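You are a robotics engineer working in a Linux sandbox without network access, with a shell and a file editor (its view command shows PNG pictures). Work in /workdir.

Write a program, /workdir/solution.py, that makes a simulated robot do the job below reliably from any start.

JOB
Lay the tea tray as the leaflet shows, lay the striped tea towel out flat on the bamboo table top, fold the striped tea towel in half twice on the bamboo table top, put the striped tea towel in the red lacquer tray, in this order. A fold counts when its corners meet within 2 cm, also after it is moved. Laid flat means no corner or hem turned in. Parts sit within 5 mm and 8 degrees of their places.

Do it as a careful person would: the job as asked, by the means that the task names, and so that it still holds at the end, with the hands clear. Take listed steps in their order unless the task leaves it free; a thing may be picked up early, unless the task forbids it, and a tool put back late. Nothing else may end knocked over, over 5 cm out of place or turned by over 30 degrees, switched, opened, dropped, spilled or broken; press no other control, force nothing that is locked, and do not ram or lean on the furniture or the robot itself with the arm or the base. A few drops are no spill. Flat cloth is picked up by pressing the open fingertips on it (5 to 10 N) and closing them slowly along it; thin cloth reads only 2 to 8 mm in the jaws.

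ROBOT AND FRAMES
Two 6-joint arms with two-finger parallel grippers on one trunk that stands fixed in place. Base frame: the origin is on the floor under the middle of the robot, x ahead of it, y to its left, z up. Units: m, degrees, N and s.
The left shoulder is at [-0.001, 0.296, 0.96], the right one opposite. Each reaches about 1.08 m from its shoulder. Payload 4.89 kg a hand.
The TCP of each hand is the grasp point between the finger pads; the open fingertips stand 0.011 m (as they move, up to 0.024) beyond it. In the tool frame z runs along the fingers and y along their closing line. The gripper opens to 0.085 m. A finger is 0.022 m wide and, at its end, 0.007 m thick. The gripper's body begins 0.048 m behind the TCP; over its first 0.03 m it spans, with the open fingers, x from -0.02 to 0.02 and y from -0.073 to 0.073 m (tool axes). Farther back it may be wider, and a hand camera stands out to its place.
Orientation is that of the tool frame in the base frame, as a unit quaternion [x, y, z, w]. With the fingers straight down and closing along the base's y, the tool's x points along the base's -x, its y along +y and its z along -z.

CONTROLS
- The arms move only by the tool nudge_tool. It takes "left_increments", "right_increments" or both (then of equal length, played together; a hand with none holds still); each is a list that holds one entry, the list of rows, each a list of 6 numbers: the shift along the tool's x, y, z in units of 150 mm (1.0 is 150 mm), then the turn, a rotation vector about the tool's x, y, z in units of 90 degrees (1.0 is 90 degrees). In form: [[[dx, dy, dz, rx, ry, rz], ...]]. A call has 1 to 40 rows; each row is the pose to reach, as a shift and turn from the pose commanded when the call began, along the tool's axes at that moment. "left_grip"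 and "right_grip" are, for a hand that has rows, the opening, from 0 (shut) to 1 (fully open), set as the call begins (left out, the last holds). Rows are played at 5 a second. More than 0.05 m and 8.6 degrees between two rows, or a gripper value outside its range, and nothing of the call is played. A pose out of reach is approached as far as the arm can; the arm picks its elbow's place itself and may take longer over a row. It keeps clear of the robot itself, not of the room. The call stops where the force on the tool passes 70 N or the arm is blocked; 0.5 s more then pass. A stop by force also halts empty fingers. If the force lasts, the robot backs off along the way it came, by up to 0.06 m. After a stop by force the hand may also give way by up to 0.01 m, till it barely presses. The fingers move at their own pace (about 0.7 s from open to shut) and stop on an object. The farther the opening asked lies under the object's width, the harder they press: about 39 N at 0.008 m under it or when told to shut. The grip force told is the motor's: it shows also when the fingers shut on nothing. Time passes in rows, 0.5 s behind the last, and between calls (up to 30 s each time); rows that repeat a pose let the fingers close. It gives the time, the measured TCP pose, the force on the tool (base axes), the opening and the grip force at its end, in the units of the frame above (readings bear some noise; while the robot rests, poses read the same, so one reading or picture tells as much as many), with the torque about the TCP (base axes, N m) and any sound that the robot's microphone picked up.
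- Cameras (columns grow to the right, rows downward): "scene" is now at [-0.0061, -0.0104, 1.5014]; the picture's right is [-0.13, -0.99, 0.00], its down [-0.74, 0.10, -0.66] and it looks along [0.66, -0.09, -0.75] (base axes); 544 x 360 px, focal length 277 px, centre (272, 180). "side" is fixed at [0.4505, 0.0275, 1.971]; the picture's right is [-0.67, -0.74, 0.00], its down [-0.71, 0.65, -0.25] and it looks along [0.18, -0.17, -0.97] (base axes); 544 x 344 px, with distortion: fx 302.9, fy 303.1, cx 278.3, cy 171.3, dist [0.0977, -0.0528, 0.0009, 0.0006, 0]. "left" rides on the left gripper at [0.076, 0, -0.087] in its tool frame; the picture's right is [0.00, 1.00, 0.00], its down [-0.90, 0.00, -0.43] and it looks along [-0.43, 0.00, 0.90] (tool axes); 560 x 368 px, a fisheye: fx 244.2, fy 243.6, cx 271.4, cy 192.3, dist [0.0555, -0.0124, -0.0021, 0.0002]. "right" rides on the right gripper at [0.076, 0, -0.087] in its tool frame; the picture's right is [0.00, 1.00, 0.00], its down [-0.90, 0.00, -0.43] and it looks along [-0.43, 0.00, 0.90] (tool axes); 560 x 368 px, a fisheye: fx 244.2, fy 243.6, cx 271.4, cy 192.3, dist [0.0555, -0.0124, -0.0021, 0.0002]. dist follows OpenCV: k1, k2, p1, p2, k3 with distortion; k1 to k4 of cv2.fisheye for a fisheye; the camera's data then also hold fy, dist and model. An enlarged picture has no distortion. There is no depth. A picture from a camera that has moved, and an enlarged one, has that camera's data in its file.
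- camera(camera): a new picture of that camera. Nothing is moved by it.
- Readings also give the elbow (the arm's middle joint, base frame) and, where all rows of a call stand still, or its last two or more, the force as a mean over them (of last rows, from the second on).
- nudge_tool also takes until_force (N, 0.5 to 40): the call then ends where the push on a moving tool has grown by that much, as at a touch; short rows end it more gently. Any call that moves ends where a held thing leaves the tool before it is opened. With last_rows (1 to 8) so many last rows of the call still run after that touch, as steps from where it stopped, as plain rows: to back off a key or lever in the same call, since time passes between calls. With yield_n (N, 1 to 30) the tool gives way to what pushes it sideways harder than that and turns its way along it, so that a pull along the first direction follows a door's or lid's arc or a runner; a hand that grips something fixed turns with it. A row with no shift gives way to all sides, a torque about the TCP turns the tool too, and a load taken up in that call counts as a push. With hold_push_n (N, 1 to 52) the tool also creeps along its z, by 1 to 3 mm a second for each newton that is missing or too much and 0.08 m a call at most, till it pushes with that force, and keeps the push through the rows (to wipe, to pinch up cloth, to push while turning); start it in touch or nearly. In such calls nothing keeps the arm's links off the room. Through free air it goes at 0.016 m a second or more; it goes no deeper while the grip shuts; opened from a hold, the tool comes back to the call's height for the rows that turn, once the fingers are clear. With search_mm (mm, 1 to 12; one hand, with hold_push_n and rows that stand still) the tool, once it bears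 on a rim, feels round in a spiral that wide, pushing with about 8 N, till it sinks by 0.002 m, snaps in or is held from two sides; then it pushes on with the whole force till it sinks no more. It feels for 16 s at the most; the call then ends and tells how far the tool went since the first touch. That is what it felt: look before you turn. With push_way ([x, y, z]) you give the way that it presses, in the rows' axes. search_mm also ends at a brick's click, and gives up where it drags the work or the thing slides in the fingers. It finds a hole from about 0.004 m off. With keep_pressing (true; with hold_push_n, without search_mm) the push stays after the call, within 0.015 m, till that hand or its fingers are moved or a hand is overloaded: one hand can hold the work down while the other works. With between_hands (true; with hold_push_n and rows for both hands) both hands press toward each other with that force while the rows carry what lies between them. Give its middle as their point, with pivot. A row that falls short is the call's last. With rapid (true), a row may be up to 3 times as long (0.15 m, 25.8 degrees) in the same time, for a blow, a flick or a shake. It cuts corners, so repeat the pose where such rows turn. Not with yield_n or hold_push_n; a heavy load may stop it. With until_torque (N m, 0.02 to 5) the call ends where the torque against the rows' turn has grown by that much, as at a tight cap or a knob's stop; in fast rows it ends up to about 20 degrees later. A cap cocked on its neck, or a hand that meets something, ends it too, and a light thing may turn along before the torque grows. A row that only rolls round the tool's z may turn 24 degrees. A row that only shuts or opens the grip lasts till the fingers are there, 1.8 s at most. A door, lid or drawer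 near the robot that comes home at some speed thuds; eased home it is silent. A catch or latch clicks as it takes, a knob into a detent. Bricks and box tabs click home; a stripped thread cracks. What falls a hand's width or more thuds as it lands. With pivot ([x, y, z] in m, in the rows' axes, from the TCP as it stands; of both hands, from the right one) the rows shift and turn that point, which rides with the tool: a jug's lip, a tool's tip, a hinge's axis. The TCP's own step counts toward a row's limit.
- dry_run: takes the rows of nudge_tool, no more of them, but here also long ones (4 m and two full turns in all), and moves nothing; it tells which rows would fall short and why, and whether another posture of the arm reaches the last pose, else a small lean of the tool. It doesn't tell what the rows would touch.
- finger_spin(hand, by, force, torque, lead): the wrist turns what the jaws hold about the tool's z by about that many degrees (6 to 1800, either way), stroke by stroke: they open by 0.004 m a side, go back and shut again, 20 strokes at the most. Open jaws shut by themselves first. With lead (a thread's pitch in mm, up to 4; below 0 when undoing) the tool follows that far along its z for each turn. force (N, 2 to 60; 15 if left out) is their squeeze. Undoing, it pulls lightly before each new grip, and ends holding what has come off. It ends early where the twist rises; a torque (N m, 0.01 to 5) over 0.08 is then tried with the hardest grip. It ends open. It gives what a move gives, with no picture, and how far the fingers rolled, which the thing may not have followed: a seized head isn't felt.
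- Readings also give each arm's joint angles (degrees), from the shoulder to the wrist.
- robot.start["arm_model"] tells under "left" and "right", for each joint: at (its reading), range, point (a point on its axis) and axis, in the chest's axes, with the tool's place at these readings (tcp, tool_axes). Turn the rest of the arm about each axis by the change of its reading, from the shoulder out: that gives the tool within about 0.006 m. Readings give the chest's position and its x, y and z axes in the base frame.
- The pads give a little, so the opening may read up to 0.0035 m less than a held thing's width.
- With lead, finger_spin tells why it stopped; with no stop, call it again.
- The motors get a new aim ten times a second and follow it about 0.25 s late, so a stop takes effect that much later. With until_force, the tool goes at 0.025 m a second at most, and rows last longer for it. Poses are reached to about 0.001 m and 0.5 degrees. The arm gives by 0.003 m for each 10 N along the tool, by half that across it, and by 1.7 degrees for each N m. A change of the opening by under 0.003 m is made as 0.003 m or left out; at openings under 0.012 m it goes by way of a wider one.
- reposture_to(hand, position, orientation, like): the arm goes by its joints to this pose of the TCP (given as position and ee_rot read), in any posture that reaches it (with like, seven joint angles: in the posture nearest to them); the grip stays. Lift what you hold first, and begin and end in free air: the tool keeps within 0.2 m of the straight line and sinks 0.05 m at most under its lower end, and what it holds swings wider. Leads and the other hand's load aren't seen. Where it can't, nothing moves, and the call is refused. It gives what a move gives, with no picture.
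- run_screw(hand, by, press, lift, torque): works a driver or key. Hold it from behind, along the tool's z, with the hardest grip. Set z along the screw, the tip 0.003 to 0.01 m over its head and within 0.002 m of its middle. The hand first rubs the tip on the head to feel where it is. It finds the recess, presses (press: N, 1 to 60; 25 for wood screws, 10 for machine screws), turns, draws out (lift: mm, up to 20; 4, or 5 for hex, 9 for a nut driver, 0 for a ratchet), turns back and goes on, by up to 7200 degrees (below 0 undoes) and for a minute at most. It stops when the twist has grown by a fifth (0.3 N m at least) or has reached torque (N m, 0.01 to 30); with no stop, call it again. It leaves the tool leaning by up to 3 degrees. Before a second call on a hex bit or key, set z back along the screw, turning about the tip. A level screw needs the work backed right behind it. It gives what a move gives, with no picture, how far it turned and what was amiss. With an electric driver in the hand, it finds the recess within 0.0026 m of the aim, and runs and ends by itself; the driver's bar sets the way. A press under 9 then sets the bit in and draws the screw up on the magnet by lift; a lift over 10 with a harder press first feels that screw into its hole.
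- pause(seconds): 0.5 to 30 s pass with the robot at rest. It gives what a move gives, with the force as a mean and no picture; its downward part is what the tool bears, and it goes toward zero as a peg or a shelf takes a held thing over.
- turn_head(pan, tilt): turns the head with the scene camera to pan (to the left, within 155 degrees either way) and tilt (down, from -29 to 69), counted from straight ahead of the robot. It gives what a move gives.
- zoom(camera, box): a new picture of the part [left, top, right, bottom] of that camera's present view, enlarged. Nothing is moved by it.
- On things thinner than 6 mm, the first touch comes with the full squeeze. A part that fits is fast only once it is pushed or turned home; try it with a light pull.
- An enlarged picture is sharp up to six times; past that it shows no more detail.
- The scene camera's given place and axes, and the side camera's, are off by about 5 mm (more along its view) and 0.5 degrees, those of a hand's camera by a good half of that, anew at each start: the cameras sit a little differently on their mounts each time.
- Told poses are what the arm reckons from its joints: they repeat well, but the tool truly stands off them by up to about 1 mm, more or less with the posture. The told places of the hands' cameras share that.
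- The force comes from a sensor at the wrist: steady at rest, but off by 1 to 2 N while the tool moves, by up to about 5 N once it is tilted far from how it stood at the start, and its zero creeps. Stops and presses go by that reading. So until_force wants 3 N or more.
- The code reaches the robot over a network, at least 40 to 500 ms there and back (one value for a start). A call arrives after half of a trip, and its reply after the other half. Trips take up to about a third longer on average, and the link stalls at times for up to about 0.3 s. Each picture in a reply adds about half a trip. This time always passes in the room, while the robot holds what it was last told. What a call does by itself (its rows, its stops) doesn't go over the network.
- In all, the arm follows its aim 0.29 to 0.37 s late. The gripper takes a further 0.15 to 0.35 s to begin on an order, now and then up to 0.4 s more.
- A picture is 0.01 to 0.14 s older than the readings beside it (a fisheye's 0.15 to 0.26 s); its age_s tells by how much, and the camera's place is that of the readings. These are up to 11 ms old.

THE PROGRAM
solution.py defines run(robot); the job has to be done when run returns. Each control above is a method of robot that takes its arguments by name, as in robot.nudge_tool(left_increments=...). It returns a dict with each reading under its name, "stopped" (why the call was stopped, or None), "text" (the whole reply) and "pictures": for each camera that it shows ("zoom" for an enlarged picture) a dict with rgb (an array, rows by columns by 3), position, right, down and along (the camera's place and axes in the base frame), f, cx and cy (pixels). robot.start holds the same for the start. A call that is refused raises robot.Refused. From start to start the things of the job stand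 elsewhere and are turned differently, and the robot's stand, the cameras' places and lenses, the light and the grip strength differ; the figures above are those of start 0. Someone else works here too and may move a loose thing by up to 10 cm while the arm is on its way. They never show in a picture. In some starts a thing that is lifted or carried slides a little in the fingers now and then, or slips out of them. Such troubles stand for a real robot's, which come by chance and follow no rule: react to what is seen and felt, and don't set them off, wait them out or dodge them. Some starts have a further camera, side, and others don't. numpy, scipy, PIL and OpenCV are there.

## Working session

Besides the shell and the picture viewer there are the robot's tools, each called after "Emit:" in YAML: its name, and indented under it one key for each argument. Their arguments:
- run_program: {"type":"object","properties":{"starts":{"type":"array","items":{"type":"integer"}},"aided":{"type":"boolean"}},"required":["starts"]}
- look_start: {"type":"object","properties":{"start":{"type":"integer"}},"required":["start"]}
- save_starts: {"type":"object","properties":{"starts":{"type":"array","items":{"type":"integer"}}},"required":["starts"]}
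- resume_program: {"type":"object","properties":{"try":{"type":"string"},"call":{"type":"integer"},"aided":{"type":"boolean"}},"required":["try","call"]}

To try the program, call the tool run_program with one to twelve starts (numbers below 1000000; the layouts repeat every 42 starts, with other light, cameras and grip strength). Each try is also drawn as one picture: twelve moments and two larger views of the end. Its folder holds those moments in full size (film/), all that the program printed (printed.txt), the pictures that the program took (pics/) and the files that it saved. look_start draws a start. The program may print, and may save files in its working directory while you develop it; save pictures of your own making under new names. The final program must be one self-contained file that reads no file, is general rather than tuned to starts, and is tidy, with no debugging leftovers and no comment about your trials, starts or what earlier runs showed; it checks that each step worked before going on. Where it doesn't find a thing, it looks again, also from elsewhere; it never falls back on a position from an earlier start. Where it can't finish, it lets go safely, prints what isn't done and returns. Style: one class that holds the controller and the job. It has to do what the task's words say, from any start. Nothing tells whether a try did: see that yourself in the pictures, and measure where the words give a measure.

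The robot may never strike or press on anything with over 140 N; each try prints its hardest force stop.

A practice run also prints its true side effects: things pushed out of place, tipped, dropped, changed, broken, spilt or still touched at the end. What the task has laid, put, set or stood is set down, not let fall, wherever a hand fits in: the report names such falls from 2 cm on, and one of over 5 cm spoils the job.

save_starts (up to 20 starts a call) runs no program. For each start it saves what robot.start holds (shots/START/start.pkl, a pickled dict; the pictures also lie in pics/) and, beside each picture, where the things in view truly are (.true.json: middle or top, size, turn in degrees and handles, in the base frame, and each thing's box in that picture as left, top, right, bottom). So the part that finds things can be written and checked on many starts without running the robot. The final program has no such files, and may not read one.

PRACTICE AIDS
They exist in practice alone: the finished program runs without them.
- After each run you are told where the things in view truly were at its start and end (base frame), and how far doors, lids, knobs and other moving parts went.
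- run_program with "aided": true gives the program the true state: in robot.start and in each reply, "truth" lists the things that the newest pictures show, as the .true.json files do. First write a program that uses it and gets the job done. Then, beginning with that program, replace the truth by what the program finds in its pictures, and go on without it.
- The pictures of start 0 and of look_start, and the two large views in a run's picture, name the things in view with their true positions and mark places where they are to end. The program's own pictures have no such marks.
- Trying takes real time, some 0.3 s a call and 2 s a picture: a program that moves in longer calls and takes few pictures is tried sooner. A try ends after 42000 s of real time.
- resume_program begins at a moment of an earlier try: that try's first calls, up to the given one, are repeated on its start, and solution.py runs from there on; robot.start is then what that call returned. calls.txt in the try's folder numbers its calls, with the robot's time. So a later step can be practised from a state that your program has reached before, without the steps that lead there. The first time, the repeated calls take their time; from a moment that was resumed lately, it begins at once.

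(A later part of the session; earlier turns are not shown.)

View /workdir/view/m.jpg

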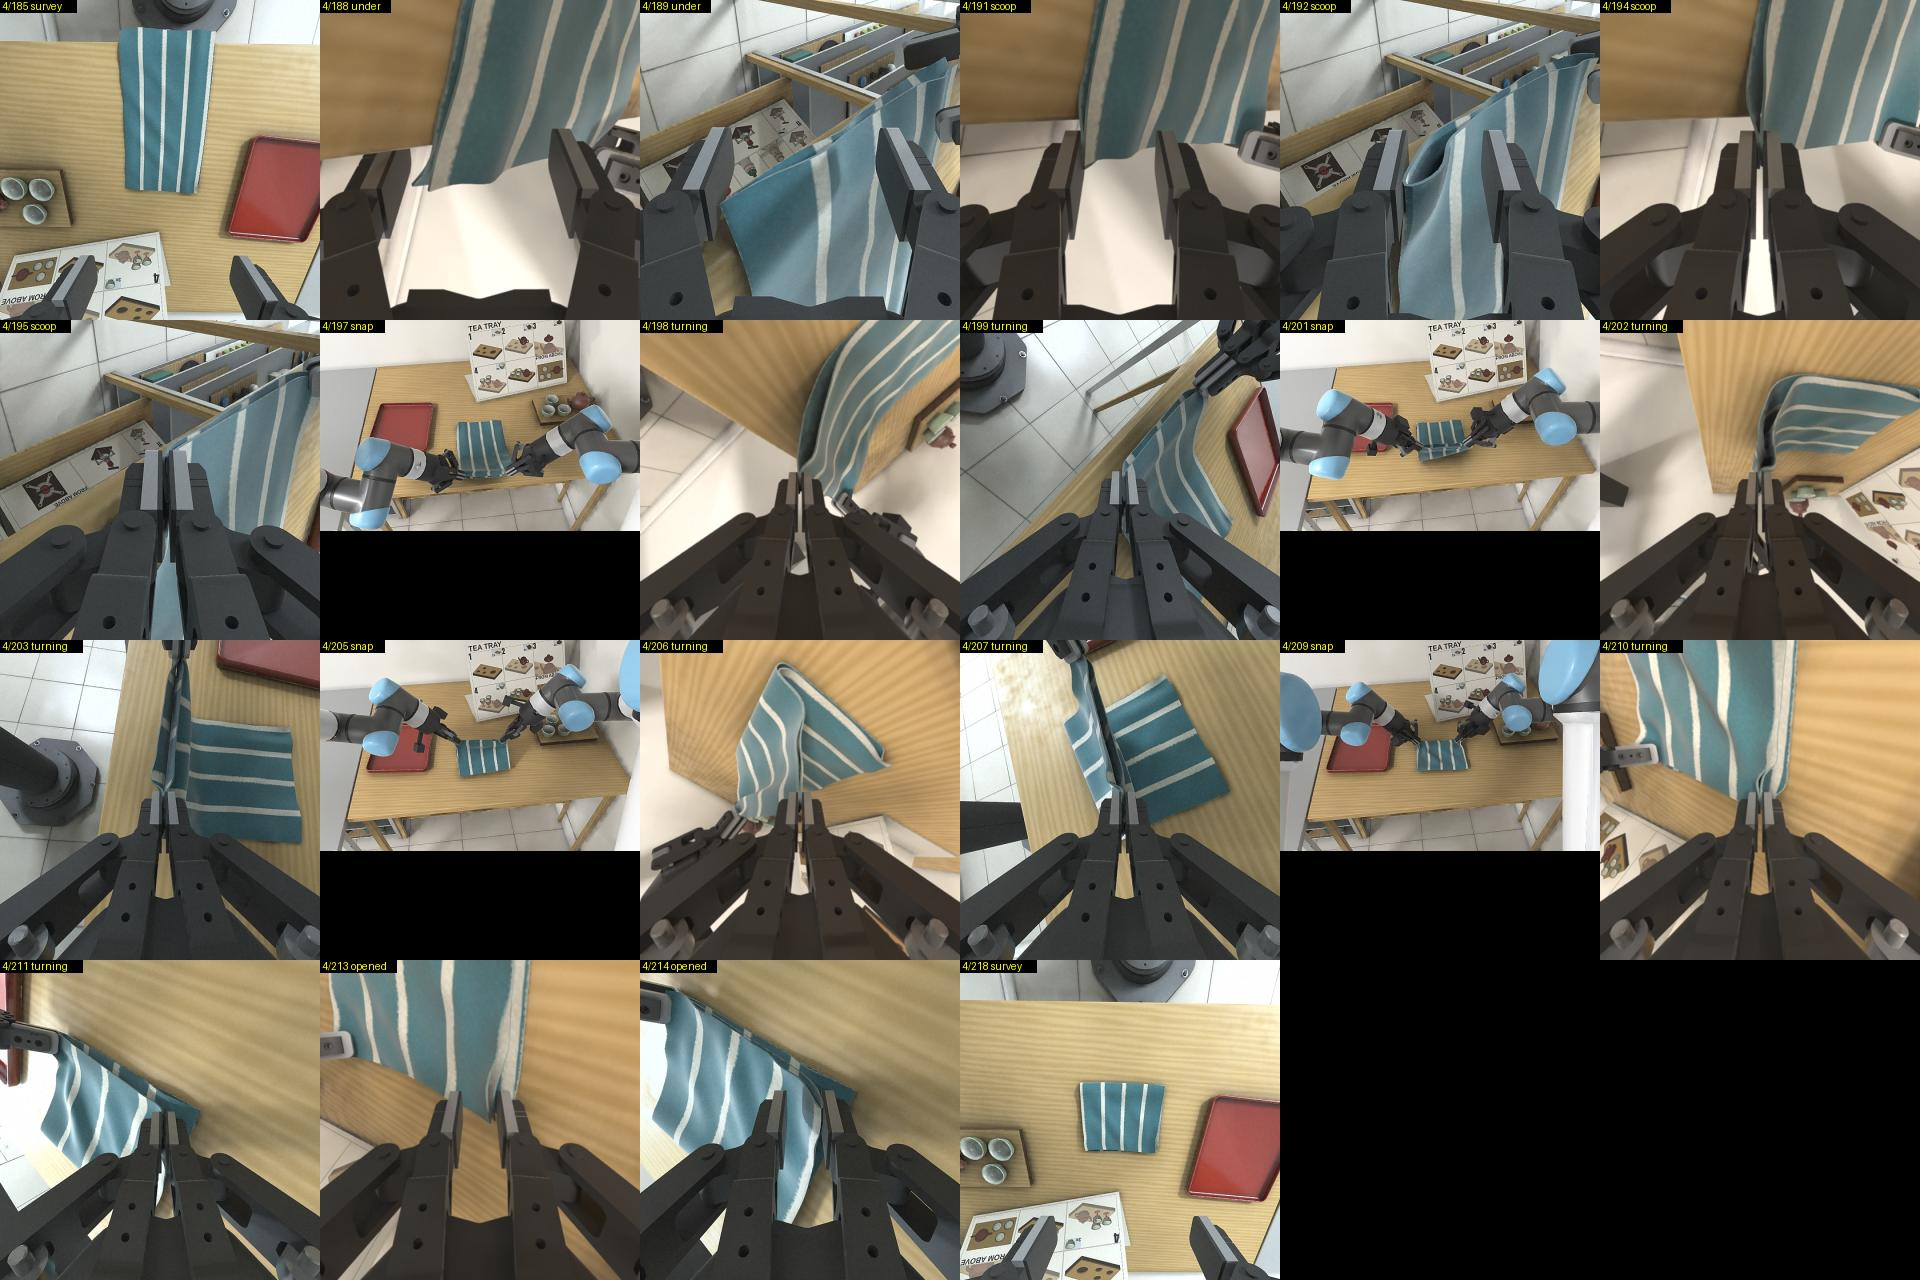

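```bash
cd /workdir; wc -l src/*.py; cat src/00_head.py src/40_ctrl.py
```

```text
   60 src/00_head.py
  130 src/10_geom.py
  143 src/20_vision.py
  200 src/25_teavision.py
  156 src/30_clothvision.py
  166 src/40_ctrl.py
  296 src/50_tea.py
  426 src/60_cloth.py
    4 src/90_run.py
 1581 total
"""Lay the tea tray, then spread the tea towel, fold it twice and put it in the red tray."""
import contextlib

import cv2
import numpy as np
from scipy import ndimage, optimize
from scipy.spatial.transform import Rotation

X, Y, Z = np.eye(3)
HANDS = ("left", "right")
OTHER = {"left": "right", "right": "left"}
SIDE = {"left": 1, "right": -1}
OPEN = 0.085
JOINT_MARGIN = np.array([3, 3, 18, 3, 3, 3])
TABLE = 0.74
LINK_RADII = np.array([0.07, 0.063, 0.055, 0.05])
WALL_MARGIN = 0.012

# The tea set. The tray's axes: x along its length toward the cups, y to the left of that.
TRAY_HALF, TRAY_TOP, RECESS_FLOOR = np.array([0.1125, 0.07]), 0.023, 0.018
RECESSES = np.array([(-0.0565, 0.0), (0.0495, -0.026), (0.018, 0.0335), (0.0805, 0.0335)])
RECESS_RADII = (0.0268, 0.0165, 0.0165, 0.0165)
# ring: radius and height of the edge that a part is measured by; grip: width and height of the place
# where it is held; low: how far down on it the fingers come; play: the room it has in its seat.
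PARTS = {
    "teapot": {"radius": 0.033, "height": 0.055, "ring": (0.0204, 0.055), "grip": (0.066, 0.030),
               "low": 0.013, "play": 0.004},
    "lid": {"radius": 0.0245, "height": 0.028, "ring": (0.0248, 0.007), "grip": (0.0146, 0.025),
            "low": 0.015, "play": 0.002},
    "cup": {"radius": 0.025, "height": 0.033, "ring": (0.0252, 0.033), "grip": (0.049, 0.032),
            "low": 0.013, "play": 0.003},
}
# Spout and handle as chains of balls: distance from the pot's axis, height, radius.
SPOUT = np.array([(32, 24, 6.5), (47, 30, 5.2), (56, 50, 3.5)]) / 1000
HANDLE = np.array([(-30, 41, 3.7), (-46, 44, 3.7), (-54, 39, 3.7), (-55, 28, 3.7),
                   (-50, 21, 3.7), (-33, 18, 3.7)]) / 1000
LID_SEAT = 0.048
# The leaflet's order: each part with its recess and its height over the table.
PLACES = (("teapot", 0, RECESS_FLOOR), ("lid", 0, RECESS_FLOOR + LID_SEAT),
          ("cup", 1, RECESS_FLOOR), ("cup", 2, RECESS_FLOOR), ("cup", 3, RECESS_FLOOR))
MAP_STEP = 0.0025
TRAVEL = TABLE + 0.15
GRIP_PLAY = 0.015
HOVER = 0.018
LEFT_REST = np.array([0.5, 0.25, 1.05, 0, 0, 0])

# The towel: length and width, and the openings that pinch it where it lies flat and at a fold.
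TOWEL = np.array([0.355, 0.298])
PINCH, CREASE, NIP = 0.042, 0.035, 0.03
# How far an end juts over the table's edge, and the yaw and the heading of the hands that take it there.
JUT, SCOOP = 0.021, {"left": (-160, -70), "right": (-3, 87)}
# The way of an end that is turned over: its share of the towel's length, its height, and its share of the roll.
PAGE = ((0.06, 0.045, 0.2), (0.3, 0.1, 0.5), (0.5, 0.115, 0.6), (0.7, 0.09, 0.7), (0.95, 0.025, 0.95), (1, 0, 1))
VIEW_STEP = 0.0015
RED_TRAY, RED_FLOOR, RED_RIM = np.array([0.245, 0.215]), 0.004, 0.018
# Yaw and tilt of two hands that work close beside each other, and one behind the other.
ABREAST = {"left": (-90, 20), "right": (90, 10)}
TANDEM = {"left": (0, 20), "right": (0, 0)}
# The stages of the way along which cloth is laid out, and the fingers' lean at its end.
LAYING, BRUSH = np.array([0, 0.1, 0.25, 0.45, 0.65, 0.85, 1]), 35


class TeaJob:
    """The controller and the job. A step that can't be done raises RuntimeError."""

    def __init__(self, robot):
        self.robot = robot
        self.first = self.now = robot.start
        chest = np.array(robot.start["chest position"])
        self.arm = {h: arm_chain(robot.start["arm_model"][h], chest) for h in HANDS}
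        self.mount = {h: np.zeros(6) for h in HANDS}
        self.wall = None
        self.front = None
        self.back = None
        self.tray = None
        self.seated = {}
        self.red_tray = None
        self.lane = None

    # ---------------------------------------------------------------- moving

    def call(self, name, **arguments):
        reply = getattr(self.robot, name)(**arguments)
        if "left_position" in reply:
            self.now = reply
        return reply

    def frame(self, hand):
        return np.array(self.now[hand + "_position"]), Rotation.from_quat(self.now[hand + "_ee_rot"]).as_matrix()

    def at(self, hand):
        return pose_of(*self.frame(hand))

    def tip(self, hand):
        tcp, R = self.frame(hand)
        return tcp + fingertip(self.opening(hand)) * R[:, 2]

    def opening(self, hand):
        return self.now[hand + "_gripper_width"]

    def joints(self, hand):
        return np.array(self.now[hand + "_joint angles"])[self.arm[hand]["keep"]]

    def posture(self, hand, p):
        """The joint angles at a pose; None if it is out of reach."""
        arm = self.arm[hand]
        seed = arm["at"].copy()
        seed[-1] += np.sign(arm["axis"][-1][2]) * (p[3] - pose_of(arm["tcp"], arm["axes"])[3])
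        return inverse(arm, p, seed)

    def gap_between(self, poses):
        """How far the two arms stay from each other at their poses."""
        a, b = (np.vstack([arm_balls(self.arm[h], self.posture(h, p)),
                           np.pad(p[:3] + hand_hull(PINCH) @ axes(p).T, ((0, 0), (0, 1)))]) for h, p in poses.items())
        return (norm(a[:, None, :3] - b[:, :3]) - a[:, 3:] - b[:, 3]).min()

    def wall_room(self, hand, p, opening=OPEN):
        """How far arm and hand stay from the wall at a pose; None if it is out of reach."""
        arm, joints = self.arm[hand], self.posture(hand, p)
        if joints is None:
            return None
        if self.wall is None:
            return np.inf
        links = forward(arm, joints)[2][2:, 1] - LINK_RADII
        return min(links.min(), (p[:3] + hand_hull(opening) @ axes(p).T)[:, 1].min()) - self.wall

    def possible(self, hand, p, opening=OPEN, margin=WALL_MARGIN):
        room = self.wall_room(hand, p, opening)
        return room is not None and room >= margin

    def leaned(self, hand, spot, yaw=0.0, lean=(0.0, 0.0), opening=OPEN):
        """A pose with the fingertips at a spot, leaning as little more as reach and wall require."""
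        outward = unit(spot[:2] - self.arm[hand]["point"][0][:2])
        more = [d * way for d in range(5, 61, 5) for way in (outward, -Y[:2], unit(outward - Y[:2]), -outward)]
        for extra in [np.zeros(2)] + more:
            p = tip_pose(spot, yaw, lean + extra, opening)
            if self.possible(hand, p, opening):
                return p
        raise RuntimeError(f"the {hand} hand can't reach {np.round(spot, 2)}")

    def move(self, paths, speed=0.22, turn=38.0, grip=None, hold=0, **options):
        """Leads one or both hands through lists of poses; tells why they were stopped, or None."""
        knots = {h: np.vstack([self.at(h), path]) for h, path in paths.items()}
        seconds = 1e-3
        for k in knots.values():
            d = np.diff(k, axis=0)
            swing = np.hypot(d[:, 3], norm(d[:, 4:])) + 0.3 * np.minimum(np.abs(d[:, 3]), norm(d[:, 4:]))
            seconds = np.maximum(seconds, np.maximum(norm(d[:, :3]) / speed, swing / turn))
        times = vec(0, np.cumsum(seconds))
        count = int(np.ceil(times[-1] * 5))
        steps = np.ones(1) if times[-1] < 0.1 else vec(0.5, np.ones(count - 1), 0.5)
        moments = np.cumsum(vec(steps, np.zeros(hold))) / steps.sum() * times[-1]
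        rows = {h: np.stack([np.interp(moments, times, c) for c in k.T], 1) for h, k in knots.items()}
        return self.play(rows, grip, **options)

    def play(self, rows, grip=None, **options):
        for hand, poses in rows.items():
            limit = min(0.002, (self.wall_room(hand, self.at(hand), self.opening(hand)) or 0) - 0.002)
            rooms = [self.wall_room(hand, p, self.opening(hand)) for p in poses[::-3]]
            if any(room is not None and room < limit for room in rooms):
                raise RuntimeError(f"the {hand} arm's way leads into the wall")
        count = len(next(iter(rows.values())))
        for part in np.array_split(np.arange(count), int(np.ceil(count / 40))):
            arguments = dict(options)
            for hand, poses in rows.items():
                tcp, R = self.frame(hand)
                arguments[hand + "_increments"] = [[
                    vec((p[:3] - tcp) @ R / 0.15, rotvec(R.T @ axes(p)) / (np.pi / 2)).tolist() for p in poses[part]]]
                if grip is not None:
                    arguments[hand + "_grip"] = float(np.clip(grip / OPEN, 0, 1))
            stopped = self.call("nudge_tool", **arguments)["stopped"]
            if stopped:
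                return stopped
        return None

    def go(self, hand, *path, **how):
        return self.move({hand: path}, **how)

    def shifted(self, hand, by):
        return self.at(hand) + vec(by, 0, 0, 0)

    def set_grip(self, hands, opening, **how):
        return self.move({h: [self.at(h)] for h in hands}, grip=opening, **how)

    # ---------------------------------------------------------------- looking

    def look(self, hand, at=None, radius=None):
        """A picture from a hand's camera; with a point and a radius, an enlarged one of that spot."""
        tcp, R = self.frame(hand)
        if at is None:
            pic = self.call("camera", camera=hand)["pictures"][hand]
        else:
            pic = self.call("zoom", camera=hand, box=self.zoom_box(hand, at, radius))["pictures"]["zoom"]
        pic = remounted(pic, self.mount[hand])
        ahead = [b for b in self.arm_blocks(OTHER[hand]) if ((b - pic["position"]) @ pic["along"]).min() > 0.02]
        pic["mask"] = unhidden(pic, [*(tcp + finger_blocks(self.opening(hand)) @ R.T), *ahead])
        pic["tone"] = (pic["rgb"].astype(np.float32) + 1) / wood_colour(pic["rgb"], pic["mask"])
        return pic

    def look_ahead(self, at, radius):
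        """An enlarged picture of a spot from the head's camera."""
        wide = self.first["pictures"]["scene"]
        size = np.array(wide["rgb"].shape[1::-1])
        half = wide["f"] * radius / norm(at - wide["position"])
        middle = np.clip(project(wide, at), half, size - half)
        pic = self.call("zoom", camera="scene", box=[int(v) for v in vec(middle - half, middle + half)])["pictures"]["zoom"]
        ahead = [b for h in HANDS for b in self.arm_blocks(h) if ((b - pic["position"]) @ pic["along"]).min() > 0.02]
        pic["mask"] = unhidden(pic, ahead)
        pic["tone"] = (pic["rgb"].astype(np.float32) + 1) / wood_colour(pic["rgb"], pic["mask"])
        return pic

    def arm_blocks(self, hand):
        tcp, R = self.frame(hand)
        hull = hand_hull(self.opening(hand))
        ball = [vec(np.cos(up) * towards(a), np.sin(up)) for a in range(0, 360, 45) for up in (-1, 0, 1)]
        return [*(tcp + finger_blocks(self.opening(hand)) @ R.T), tcp + hull[hull[:, 2] < -0.069] @ R.T,
                *(b[:3] + 1.1 * b[3] * np.array(ball) for b in arm_balls(self.arm[hand], self.joints(hand)))]

    def zoom_box(self, hand, at, radius):
        first, (tcp, R) = self.first, self.frame(hand)
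        wide = first["pictures"][hand]
        spot = first[hand + "_position"] + Rotation.from_quat(first[hand + "_ee_rot"]).apply((at - tcp) @ R)
        size = np.array(wide["rgb"].shape[1::-1])
        half = np.clip(wide["f"] * np.arctan(radius / norm(spot - wide["position"])), 35, size[1] / 2)
        middle = np.clip(project(wide, spot), half, size - half)
        return [int(v) for v in vec(middle - half, middle + half)]
```

```bash
cd /workdir; sed -n 1,420p src/60_cloth.py
```

```text
    # ---------------------------------------------------------------- handling cloth

    def rest(self, hand):
        spot = vec(self.front + 0.05, self.wall + 0.54 + 0.35 * SIDE[hand], 1.0)
        if norm(self.tip(hand) - spot) > 0.03:
            self.travel({hand: self.leaned(hand, spot)})

    def look_down(self, centre, height, radius):
        """An enlarged picture of a spot on the table, from the right camera that high over it."""
        self.rest("left")
        spot = vec(centre[0] + 0.076 - 0.1 * height, centre[1], TABLE + height - 0.1)
        self.travel({"right": self.leaned("right", spot)}, TABLE + 0.11, grip=OPEN)
        return self.look("right", vec(centre, TABLE), radius)

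    def survey(self):
        """The towel as it lies; if it isn't on the free strip, it is sought round about."""
        for x, y in ((0.2, 0.03), (0.25, 0.22), (0.3, -0.15), (0.1, 0.1)):
            centre = vec(self.front + x, self.lane + y)
            view = towel_view(self.look_down(centre, 0.47, 0.31), centre, 0.31, self.front)
            if covered(view) > 0.08:
                return view
        raise RuntimeError("the towel was not found")

    def find_red_tray(self):
        for x, y in ((0.22, 0.68), (0.15, 0.66), (0.3, 0.68), (0.22, 0.6)):
            centre = vec(self.front + x, self.wall + y)
            found = find_red_tray(self.look_down(centre, 0.45, 0.31), centre)
            if found:
                self.red_tray = found
                return found
        raise RuntimeError("the red tray was not found")

    def find_lane(self):
        """Finds the middle of the free strip between the two trays."""
        middle, turn = self.find_red_tray()
        self.lane = (self.tray[1] + TRAY_HALF[0] + middle[1] - np.abs(towards(90 - turn)) @ RED_TRAY / 2) / 2

    def obstacles(self):
        """How high things stand that the fingers must keep off; beyond the table's edge they can't press."""
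        points, (middle, turn) = map_points(), self.red_tray
        inside = (RED_TRAY / 2 - np.abs((points[..., :2] - middle) @ rot(Z, turn)[:2, :2])).min(-1)
        low = np.maximum(RED_RIM * (np.abs(inside - 0.003) < 0.003), 0.004 * (points[..., 0] < self.front - 0.012))
        return widened(np.maximum(self.fixtures(), TABLE + low), 0.007)

    def pinch_pose(self, hand, spot, ridge, yaw=0.0, tilt=0.0, opening=PINCH, askew=0):
        """The pose that pinches up a ridge with that heading, as near to a yaw and a tilt as can be, or None."""
        ground, yaw = self.obstacles(), yaw + wrap(ridge - yaw, 180)
        swept = np.vstack([hand_hull(width) for width in np.linspace(0, opening, 3)])
        changes = [(turn, more) for turn in range(-askew, askew + 1, 15) for more in range(-40, 41, 10)
                   if abs(tilt + more) < 46]
        for turn, more in sorted(changes, key=lambda change: np.hypot(1.5 * change[0], change[1])):
            lean = towards(yaw + turn) * (tilt + more)
            place = spot + towards(ridge) * 0.012 * abs(turn) / 45 + 0.008 * unit(lean)
            p = tip_pose(vec(place, TABLE + 0.002), yaw + turn, lean, opening)
            hull = p[:3] + swept @ axes(p).T
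            if (hull[:, 2] > map_height(ground, hull)).all() and self.possible(hand, above(p, 0.03), opening):
                return p
        return None

    def corner_pose(self, hand, tip, along, inward, yaw):
        """The pose that pinches a ridge along one hem of a corner, or else in some other way."""
        for ridge, across in ((along, inward), (inward, along)):
            p = self.pinch_pose(hand, tip + 0.018 * ridge + 0.03 * across, heading(ridge), yaw)
            if p is not None:
                return p
        return self.end_pose(hand, tip, unit(along + inward), yaw)

    def end_pose(self, hand, tip, inward, yaw):
        """The pose that gathers up an end of the towel, whatever its shape."""
        return self.pinch_pose(hand, tip + 0.028 * inward, heading(inward), yaw, 10, askew=45)

    def can_take(self, poses):
        return all(p is not None for p in poses.values()) and self.gap_between(poses) > 0.015

    def hover(self, poses, opening):
        if any(p is None for p in poses.values()):
            raise RuntimeError("the towel lies where the fingers can't get at it")
        self.travel({h: above(p, 0.03) for h, p in poses.items()}, TABLE + 0.1, grip=opening)

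    def press(self, poses, force):
        self.move({h: [above(p, 0.002)] for h, p in poses.items()}, speed=0.05)
        self.set_grip(poses, None, hold=3, hold_push_n=force)

    def lift_off(self, hands):
        self.move({h: [self.shifted(h, 0.05 * Z)] for h in hands}, speed=0.1)

    def let_go(self, hands):
        self.set_grip(hands, 0.05, hold=4)
        self.lift_off(hands)

    def pinch(self, poses, opening=PINCH, force=8, layered=False):
        """Presses the open fingertips on the cloth and shuts them along it; a hand that gets none tries again.
        Layered cloth is first pushed up into a ridge, so that the lower layer comes into the fingers too."""
        self.hover(poses, opening)
        empty = poses
        for width in (0.016, 0, 0) if layered else (0, 0):
            self.press(empty, force)
            self.set_grip(empty, width, hold=5, hold_push_n=force)
            empty = {h: p for h, p in empty.items() if width or h not in self.holding()}
            if not empty:
                return
            self.move({h: [above(p, 0.012)] for h, p in empty.items()}, speed=0.05, hold=1)
            self.set_grip(empty, opening, hold=3)
        self.let_go(poses)
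        raise RuntimeError("the fingers got no hold of the towel")

    def holding(self):
        return [h for h in HANDS if 0.0008 < self.opening(h) < 0.018]

    def carry(self, paths, speed=0.2, **how):
        stopped = self.move(paths, speed, **how)
        if set(paths) - set(self.holding()):
            raise RuntimeError("the towel has left the fingers")
        if stopped and "until_force" not in how:
            raise RuntimeError(f"the towel was held up ({stopped})")

    def side_by_side(self, track, span, yaws):
        return {h: [self.leaned(h, spot + SIDE[h] * span / 2 * Y, yaws[h], opening=0) for spot in track] for h in HANDS}

    def hang_taut(self, spot, longest, yaws):
        """Lifts the towel between both hands and draws it taut; tells how far apart they then are."""
        span = min(norm(self.tip("left") - self.tip("right")), longest) - 0.015
        paths = self.side_by_side([spot], span, yaws)
        self.carry({h: [self.shifted(h, 0.05 * Z), *path] for h, path in paths.items()}, hold=2)
        self.carry(self.side_by_side([spot], longest, yaws), speed=0.008 + (longest - span) / 25, until_force=3.5)
        return self.tip("left")[1] - self.tip("right")[1] - 0.005

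    def put_towel_down(self):
        """Lays whatever hangs in the fingers on the free strip, and lets go."""
        hands = self.holding()
        if not hands:
            return
        for hand in set(HANDS) - set(hands):
            self.let_go([hand])
            self.rest(hand)
        middle = np.mean([self.tip(h) for h in hands], axis=0)
        track = [vec(middle[:2], TABLE + 0.46), vec(self.front + 0.3, self.lane, TABLE + 0.46),
                 vec(self.front + 0.1, self.lane, TABLE + 0.03)]
        self.move({h: [self.leaned(h, spot + (self.tip(h) - middle) * (1, 1, 0), self.at(h)[3], opening=0)
                       for spot in track] for h in hands})
        self.let_go(hands)

    # ---------------------------------------------------------------- spreading the towel

    def spread_towel(self):
        """Looks at the towel and works on it, again and again till it lies flat; gives its corners."""
        done = ["doubled"]
        for _ in range(30):
            view = self.survey()
            sheet = lies_as(view, TOWEL, 0.012)
            curled = [] if sheet is None else curled_corners(view, sheet)
            if sheet is not None and not curled:
                return sheet
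            try:
                if curled and done[-1] != "stroked":
                    done.append("stroked")
                    for k in curled:
                        self.stroke_out(sheet, k)
                else:
                    done.append(self.open_further(view, done, turn_over=bool(curled)))
            except RuntimeError as trouble:
                print(f"Spreading the towel anew: {trouble}.")
                done.append("dropped")
                self.put_towel_down()
                self.find_lane()
        raise RuntimeError("the towel would not lie flat")

    def open_further(self, view, done, turn_over):
        """Takes the towel by the best hold that it offers and lays it anew; tells how it was laid.
        The edge that trailed last is the cleanest; taken by its near edge, the towel is drawn in face down."""
        way = -X if turn_over or done[-1] == "drawn" else X
        ends = edge_ends(view, way) if lies_open(view) else None
        if ends and norm(ends["left"][0] - ends["right"][0]) > TOWEL[1] - 0.05:
            yaws = self.take_edge(ends)
            if done[-1] == "drawn":
                self.lay_flat(yaws)
                return "flat"
        else:
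            yaws = done[-1] == "doubled" and self.take_short_edge(view)
        if yaws:
            self.draw_over_edge(yaws)
            return "drawn"
        if self.take_ends(view, len(done)):
            self.lay_doubled()
        else:
            self.fetch(view)
        return "doubled"

    def fetch(self, view):
        """Brings the towel to the middle of the free strip with one hand."""
        cloth = view["points"][grown(view["towel"], -10)][::200, :2]
        for spot in sorted(cloth, key=lambda spot: norm(spot - cloth.mean(0))):
            hand = "left" if spot[1] > self.lane else "right"
            p = self.pinch_pose(hand, spot, 0, askew=90)
            if p is not None:
                self.rest(OTHER[hand])
                self.pinch({hand: p})
                return self.put_towel_down()
        raise RuntimeError("the towel lies where it can't be pinched")

    def take_ends(self, view, attempt):
        """Pinches two ends of the towel that lie far apart, whatever its shape; tells whether it could."""
        line, own = outline(view)
        line = line[own & (line[:, 0] > self.front + 0.015)]
        ways = towards(np.arange(30, 166, 15))
        ways = ways[np.argsort(-np.ptp(line @ ways.T, axis=0))] if len(line) else []
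        for way in np.roll(ways, -2 * (attempt // 4), axis=0):
            poses = {h: self.end_pose(h, *end_of(view, line, SIDE[h] * way), -75 * SIDE[h]) for h in HANDS}
            if self.can_take(poses):
                self.pinch(poses)
                return True
        return False

    def lay_doubled(self):
        """Lays the towel down doubled along the line between the hands, so that a corner trails."""
        yaws, depth = {h: -90 * SIDE[h] for h in HANDS}, TOWEL.prod() / norm(TOWEL)
        track = laying_track(vec(self.front + 0.07, self.lane, TABLE + 0.015), -X, depth, 0.05)
        span = self.hang_taut(track[0] + (-0.08, 0.06, 0.07), norm(TOWEL) - 0.03, yaws)
        self.carry(self.side_by_side(track + max(span / 2 - 0.16, 0) * Y, span, yaws), speed=0.15)
        self.let_go(HANDS)

    def take_short_edge(self, view):
        """Pinches a corner and the far end of its short edge; gives the yaws that square it up, or None."""
        for hand, tip, along, inward, end in short_edges(view):
            turn = wrap(-90 * SIDE[hand] - heading(along))
            yaws = {h: np.clip(-45 * SIDE[h] - turn, -70, 70) for h in HANDS}
            poses = {hand: self.corner_pose(hand, tip, inward, along, yaws[hand]),
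                     OTHER[hand]: self.end_pose(OTHER[hand], *end, yaws[OTHER[hand]])}
            if abs(turn) < 110 and self.can_take(poses):
                self.pinch(poses)
                return {h: np.clip(p[3] + turn, -140, 140) for h, p in poses.items()}
        return None

    def take_edge(self, ends):
        """Pinches both corners of an edge; gives the hands' yaws that square it up."""
        poses = {h: self.corner_pose(h, *end, -89 * SIDE[h]) for h, end in ends.items()}
        self.pinch(poses)
        return {h: poses[h][3] + wrap(-90 * SIDE[h] - heading(end[1])) for h, end in ends.items()}

    def draw_over_edge(self, yaws):
        """Lets the towel hang in front of the table and draws it in over the edge, which smooths it."""
        edge = vec(self.front, self.lane, TABLE)
        span = self.hang_taut(edge + (0.1, 0, 0.37), TOWEL[1] - 0.03, yaws)
        track = edge + [(-0.05, 0, 0.36), (-0.05, 0, 0.15), (0.06, 0, 0.04), (0.2, 0, 0.025), (0.345, 0, 0.015)]
        self.carry(self.side_by_side(track, span, yaws), speed=0.15)
        self.let_go(HANDS)

    def lay_flat(self, yaws):
        """Lays the towel out toward the robot, lets the held hem unroll over the table's edge and slides it in."""
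        edge = vec(self.front, self.lane, TABLE)
        track = [*laying_track(edge + (0.04, 0, 0.02), -X, 0.3, 0.04), edge + (-0.008, 0, 0.018)]
        span = self.hang_taut(edge + (0.25, 0, 0.36), TOWEL[1] - 0.03, yaws)
        self.carry(self.side_by_side([track[0] + 0.03 * Z], span, yaws), speed=0.12, hold=3)
        self.carry(self.side_by_side(track, span, yaws), speed=0.15, hold=1)
        self.let_go(HANDS)
        poses = {h: self.leaned(h, edge + (0.34, 0.11 * SIDE[h], 0.001), -60 * SIDE[h], opening=0) - pose(0.09 * X)
                 for h in HANDS}
        self.hover(poses, 0)
        self.press(poses, 3)
        self.move({h: [self.shifted(h, 0.08 * X)] for h in HANDS}, speed=0.05, hold=2, hold_push_n=3)
        self.lift_off(HANDS)

    def stroke_out(self, sheet, k):
        """Strokes a curled corner outward with the shut fingertips and presses it down."""
        hand = "left" if k > 1 else "right"
        outward = unit(unit(sheet[k] - sheet[k - 1]) + unit(sheet[k] - sheet[k - 3]))
        corner = self.leaned(hand, vec(sheet[k], TABLE + 0.0042), wrap(heading(outward), 180), opening=0)
        start, end = (corner - pose(vec(inside * outward, 0)) for inside in (0.042, 0.006))
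        self.rest(OTHER[hand])
        self.hover({hand: start}, 0)
        self.go(hand, start, speed=0.04, hold=2)
        self.go(hand, end, speed=0.02, hold=1)
        self.set_grip([hand], None, hold=10, hold_push_n=6)
        self.lift_off([hand])

    # ---------------------------------------------------------------- folding the towel

    def first_fold(self, sheet):
        """Pinches the towel at both ends of its middle line and lifts it till the halves hang together.
        They are drawn in over the table's edge, behind fingertips that lean like a brush."""
        ends = {"left": sheet[2:].mean(0), "right": sheet[:2].mean(0)}
        ridge = unit(ends["left"] - ends["right"])
        self.pinch({h: self.pinch_pose(h, ends[h] - 0.02 * SIDE[h] * ridge, heading(ridge), -90 * SIDE[h], 0, CREASE)
                    for h in HANDS}, CREASE)
        span, edge = norm(self.tip("left") - self.tip("right")) - 0.001, vec(self.front, self.lane, TABLE)
        track = ((0.18, 0.19, 0), (-0.06, 0.2, 0), (-0.06, 0.08, 0), (0.04, 0.035, 10), (0.13, 0.02, 25), (0.23, 0.006, BRUSH))
        paths = {h: [self.leaned(h, edge + (x, SIDE[h] * span / 2, z), -90 * SIDE[h], -lean * X[:2], 0)
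                     for x, z, lean in track] for h in HANDS}
        self.carry({h: path[:2] for h, path in paths.items()}, speed=0.12, hold=3)
        self.carry({h: path[2:] for h, path in paths.items()}, speed=0.1)
        self.slip_off(HANDS, 0.03 * (Z + X))
        return self.folded(TOWEL / (2, 1))

    def slide(self, spot, yaw, track):
        """Presses the open left fingertips on the towel at a spot, and leads them through places and turns."""
        track = np.vstack([vec(spot, 0), track])
        for tilt in (0, 10, 20):
            path = [tip_pose(vec(x, y, TABLE + 0.005), yaw + turn, tilt * towards(yaw + turn), OPEN)
                    for x, y, turn in track]
            if all(self.possible("left", above(p, 0.03)) for p in path):
                break
        self.rest("right")
        self.hover({"left": path[0]}, OPEN)
        self.press({"left": path[0]}, 4)
        sunk = self.at("left")[2] - path[0][2]
        self.go("left", *(above(p, sunk) for p in path[1:]), speed=0.05, turn=25, hold=1, hold_push_n=4)
        self.lift_off(["left"])

    def turn_to_edge(self, sheet):
        """Turns the once folded towel so that its fold is on the right and one end juts over the table's edge."""
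        turn = -1.1 * heading(sheet[2:].sum(0) - sheet[:2].sum(0))
        self.slide(sheet.mean(0), 20, [(self.front + x, self.lane + y, share * turn)
                                       for x, y, share in ((0.16, 0, 0.33), (0.18, 0, 0.67), (0.17, 0.04, 1))])
        sheet = self.folded((TOWEL / (2, 1))[::-1])
        length = norm(sheet[[1, 2]] - sheet[[0, 3]])[:, None]
        for _ in range(3):
            end, turn = sheet[[0, 3]].mean(0), 90 - heading(sheet[3] - sheet[0])
            self.slide(end + 0.07 * towards(-turn), -turn, [(self.front + 0.069 - JUT, self.lane + 0.04, turn)])
            sheet = self.folded((TOWEL / (2, 1))[::-1], 0.04)
            sheet[[0, 3]] = sheet[[1, 2]] + length * unit(sheet[0] + sheet[3] - sheet[1] - sheet[2]); print('JUT',brief(sheet[:,0]-self.front))
            if np.abs(sheet[[0, 3], 0] + JUT - self.front).max() < 0.005:
                return sheet
        raise RuntimeError("the towel would not come to lie at the table's edge")

    def take_by_faces(self, corners):
        """Brings one finger of each hand under a corner that juts over the table's edge, raises it and shuts."""
        def scoop(hand, inside, height, opening):
            yaw, way = SCOOP[hand]
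            p = pose((self.front, corners[hand][1] - inside * SIDE[hand], TABLE + height), yaw, 45 * towards(way))
            p = p - pose(axes(p) @ (0, -opening / 2, fingertip(opening)))
            hull = p[:3] + hand_hull(opening) @ axes(p).T
            return p + pose((self.front - 0.002 - hull[hull[:, 2] < TABLE + 0.003, 0].max()) * X)

        self.travel({h: scoop(h, -0.005, 0, 0.06) for h in HANDS}, TABLE + 0.1, grip=0.06)
        self.move({h: [scoop(h, -0.005, -0.028, 0.06), scoop(h, 0.017, -0.028, 0.06)] for h in HANDS}, speed=0.05, hold=1); peek(self,'under',HANDS,.06)
        for height, opening in ((-0.004, 0.03), (0.005, 0)):
            self.move({h: [scoop(h, 0.017, height, opening)] for h in HANDS}, speed=0.05, grip=opening, hold=3); peek(self,'scoop',HANDS,.06)

    def second_fold(self, sheet):
        """Takes one end of the towel by its corners and turns it over like a page."""
        sheet = self.turn_to_edge(sheet)
        sides, paths = {"left": sheet[[3, 2]], "right": sheet[[0, 1]]}, {}
        self.take_by_faces({h: side[0] for h, side in sides.items()})
        for hand, (near, far) in sides.items():
            start, held = self.tip(hand), self.at(hand)
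            goal = vec(far - (0.012, 0.017 * SIDE[hand]), TABLE + 0.006)
            last = vec(held[3], 0, 0) + vec(160, 0, -35) * SIDE[hand]
            paths[hand] = [self.leaned(hand, start + share * (goal - start) + height * Z, turn[0], turn[1:], 0)
                           for share, height, rolled in PAGE for turn in [held[3:] + rolled * (last - held[3:])]]
        for a, b in ((0, 1), (1, 2), (2, 4), (4, 6)):
            self.carry({h: path[a:b] for h, path in paths.items()}, speed=0.1, hold=1); peek(self,'turning',HANDS,.1)
        self.set_grip(HANDS, 0.02, hold=4); peek(self,'opened',HANDS,.08)
        self.move({h: [self.shifted(h, (0, 0.04 * SIDE[h], 0.01))] for h in HANDS}, speed=0.05)
        return self.folded(TOWEL[::-1] / 2)

    def slip_off(self, hands, by):
        """Opens the fingers just enough to leave a fold lying, and draws them away."""
        self.move({h: [self.shifted(h, 0.007 * Z)] for h in hands}, speed=0.01, grip=0.022, hold=4)
        self.move({h: [self.shifted(h, by)] for h in hands}, speed=0.06)

    def folded(self, size, tolerance=0.012):
        sheet = lies_as(self.survey(), size, tolerance)
        if sheet is None:
            raise RuntimeError("the fold came out uneven")
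        return sheet

    def put_in_tray(self, sheet):
        """Takes the folded towel by the middle of its fold and draws it low over the rim, so that it never hangs."""
        middle, turn = self.find_red_tray()
        goal, way = vec(middle, TABLE), vec(towards(turn + 90), 0)
        beside = goal - 0.235 * way
        beside[0] = np.clip(beside[0], self.front + 0.11, self.front + 0.29)
        across = heading(sheet[2:].sum(0) - sheet[:2].sum(0))
        self.slide(sheet.mean(0), across - 60, np.linspace(vec(sheet.mean(0), 0), vec(beside[:2], turn - across), 4)[1:])
        sheet = self.folded(TOWEL / 2)

        def leaning(spot, lean, opening=0.0):
            return self.leaned("left", spot, turn, -lean * way[:2], opening)

        self.rest("right")
        self.pinch({"left": leaning(vec(sheet[2:].mean(0), TABLE + 0.001) - 0.006 * way, 8, NIP)}, NIP, force=4)
        track = ((-0.11, 0.06, 20), (-0.03, 0.05, 30), (0.03, 0.02, BRUSH), (0.078, 0.015, BRUSH))
        self.carry({"left": [leaning(goal + on * way + up * Z, lean) for on, up, lean in track]}, speed=0.06)
        self.slip_off(["left"], 0.04 * Z + 0.01 * way)
        pic = self.look_down(middle - (0, 0.08), 0.45, 0.25)
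        if lies_as(towel_view(pic, middle, 0.2, self.front, RED_FLOOR + 0.004), TOWEL / 2, 0.015) is None:
            raise RuntimeError("the towel came to lie untidily in the tray")

    # ---------------------------------------------------------------- the job

    def put_towel_away(self):
        for _ in range(5):
            self.find_lane()
            sheet = self.spread_towel()
            try:
                return self.put_in_tray(self.second_fold(self.first_fold(sheet)))
            except RuntimeError as trouble:
                print(f"Beginning the towel anew: {trouble}.")
                self.put_towel_down()
        raise RuntimeError("the towel would not stay neatly folded")

    def put_part_down(self):
        """Lowers whatever the right hand holds till it stands, and lets go."""
        if self.now["right_gripper_force"] > 5:
            self.go("right", self.shifted("right", -0.2 * Z), speed=0.025, until_force=3.5)
            self.set_grip(["right"], self.opening("right") + GRIP_PLAY, hold=3)

    def work(self):
        """Does the steps in their order; where one can't be finished, lets go and says what isn't done."""
        steps = (("finding the table and the tea tray", self.find_workplace, self.put_part_down),
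                 ("laying the tea tray", self.lay_tea_tray, self.put_part_down),
                 ("spreading and folding the towel into the red tray", self.put_towel_away, self.put_towel_down),
                 ("seeing that the tea tray is still laid", self.lay_tea_tray, self.put_part_down))
        troubles = (RuntimeError, self.robot.Refused)
        for number, (_, step, let_go) in enumerate(steps):
            try:
                step()
            except troubles as trouble:
                print(f"Stopped, as {trouble}. Not done: {'; '.join(name for name, _, _ in steps[number:])}.")
```

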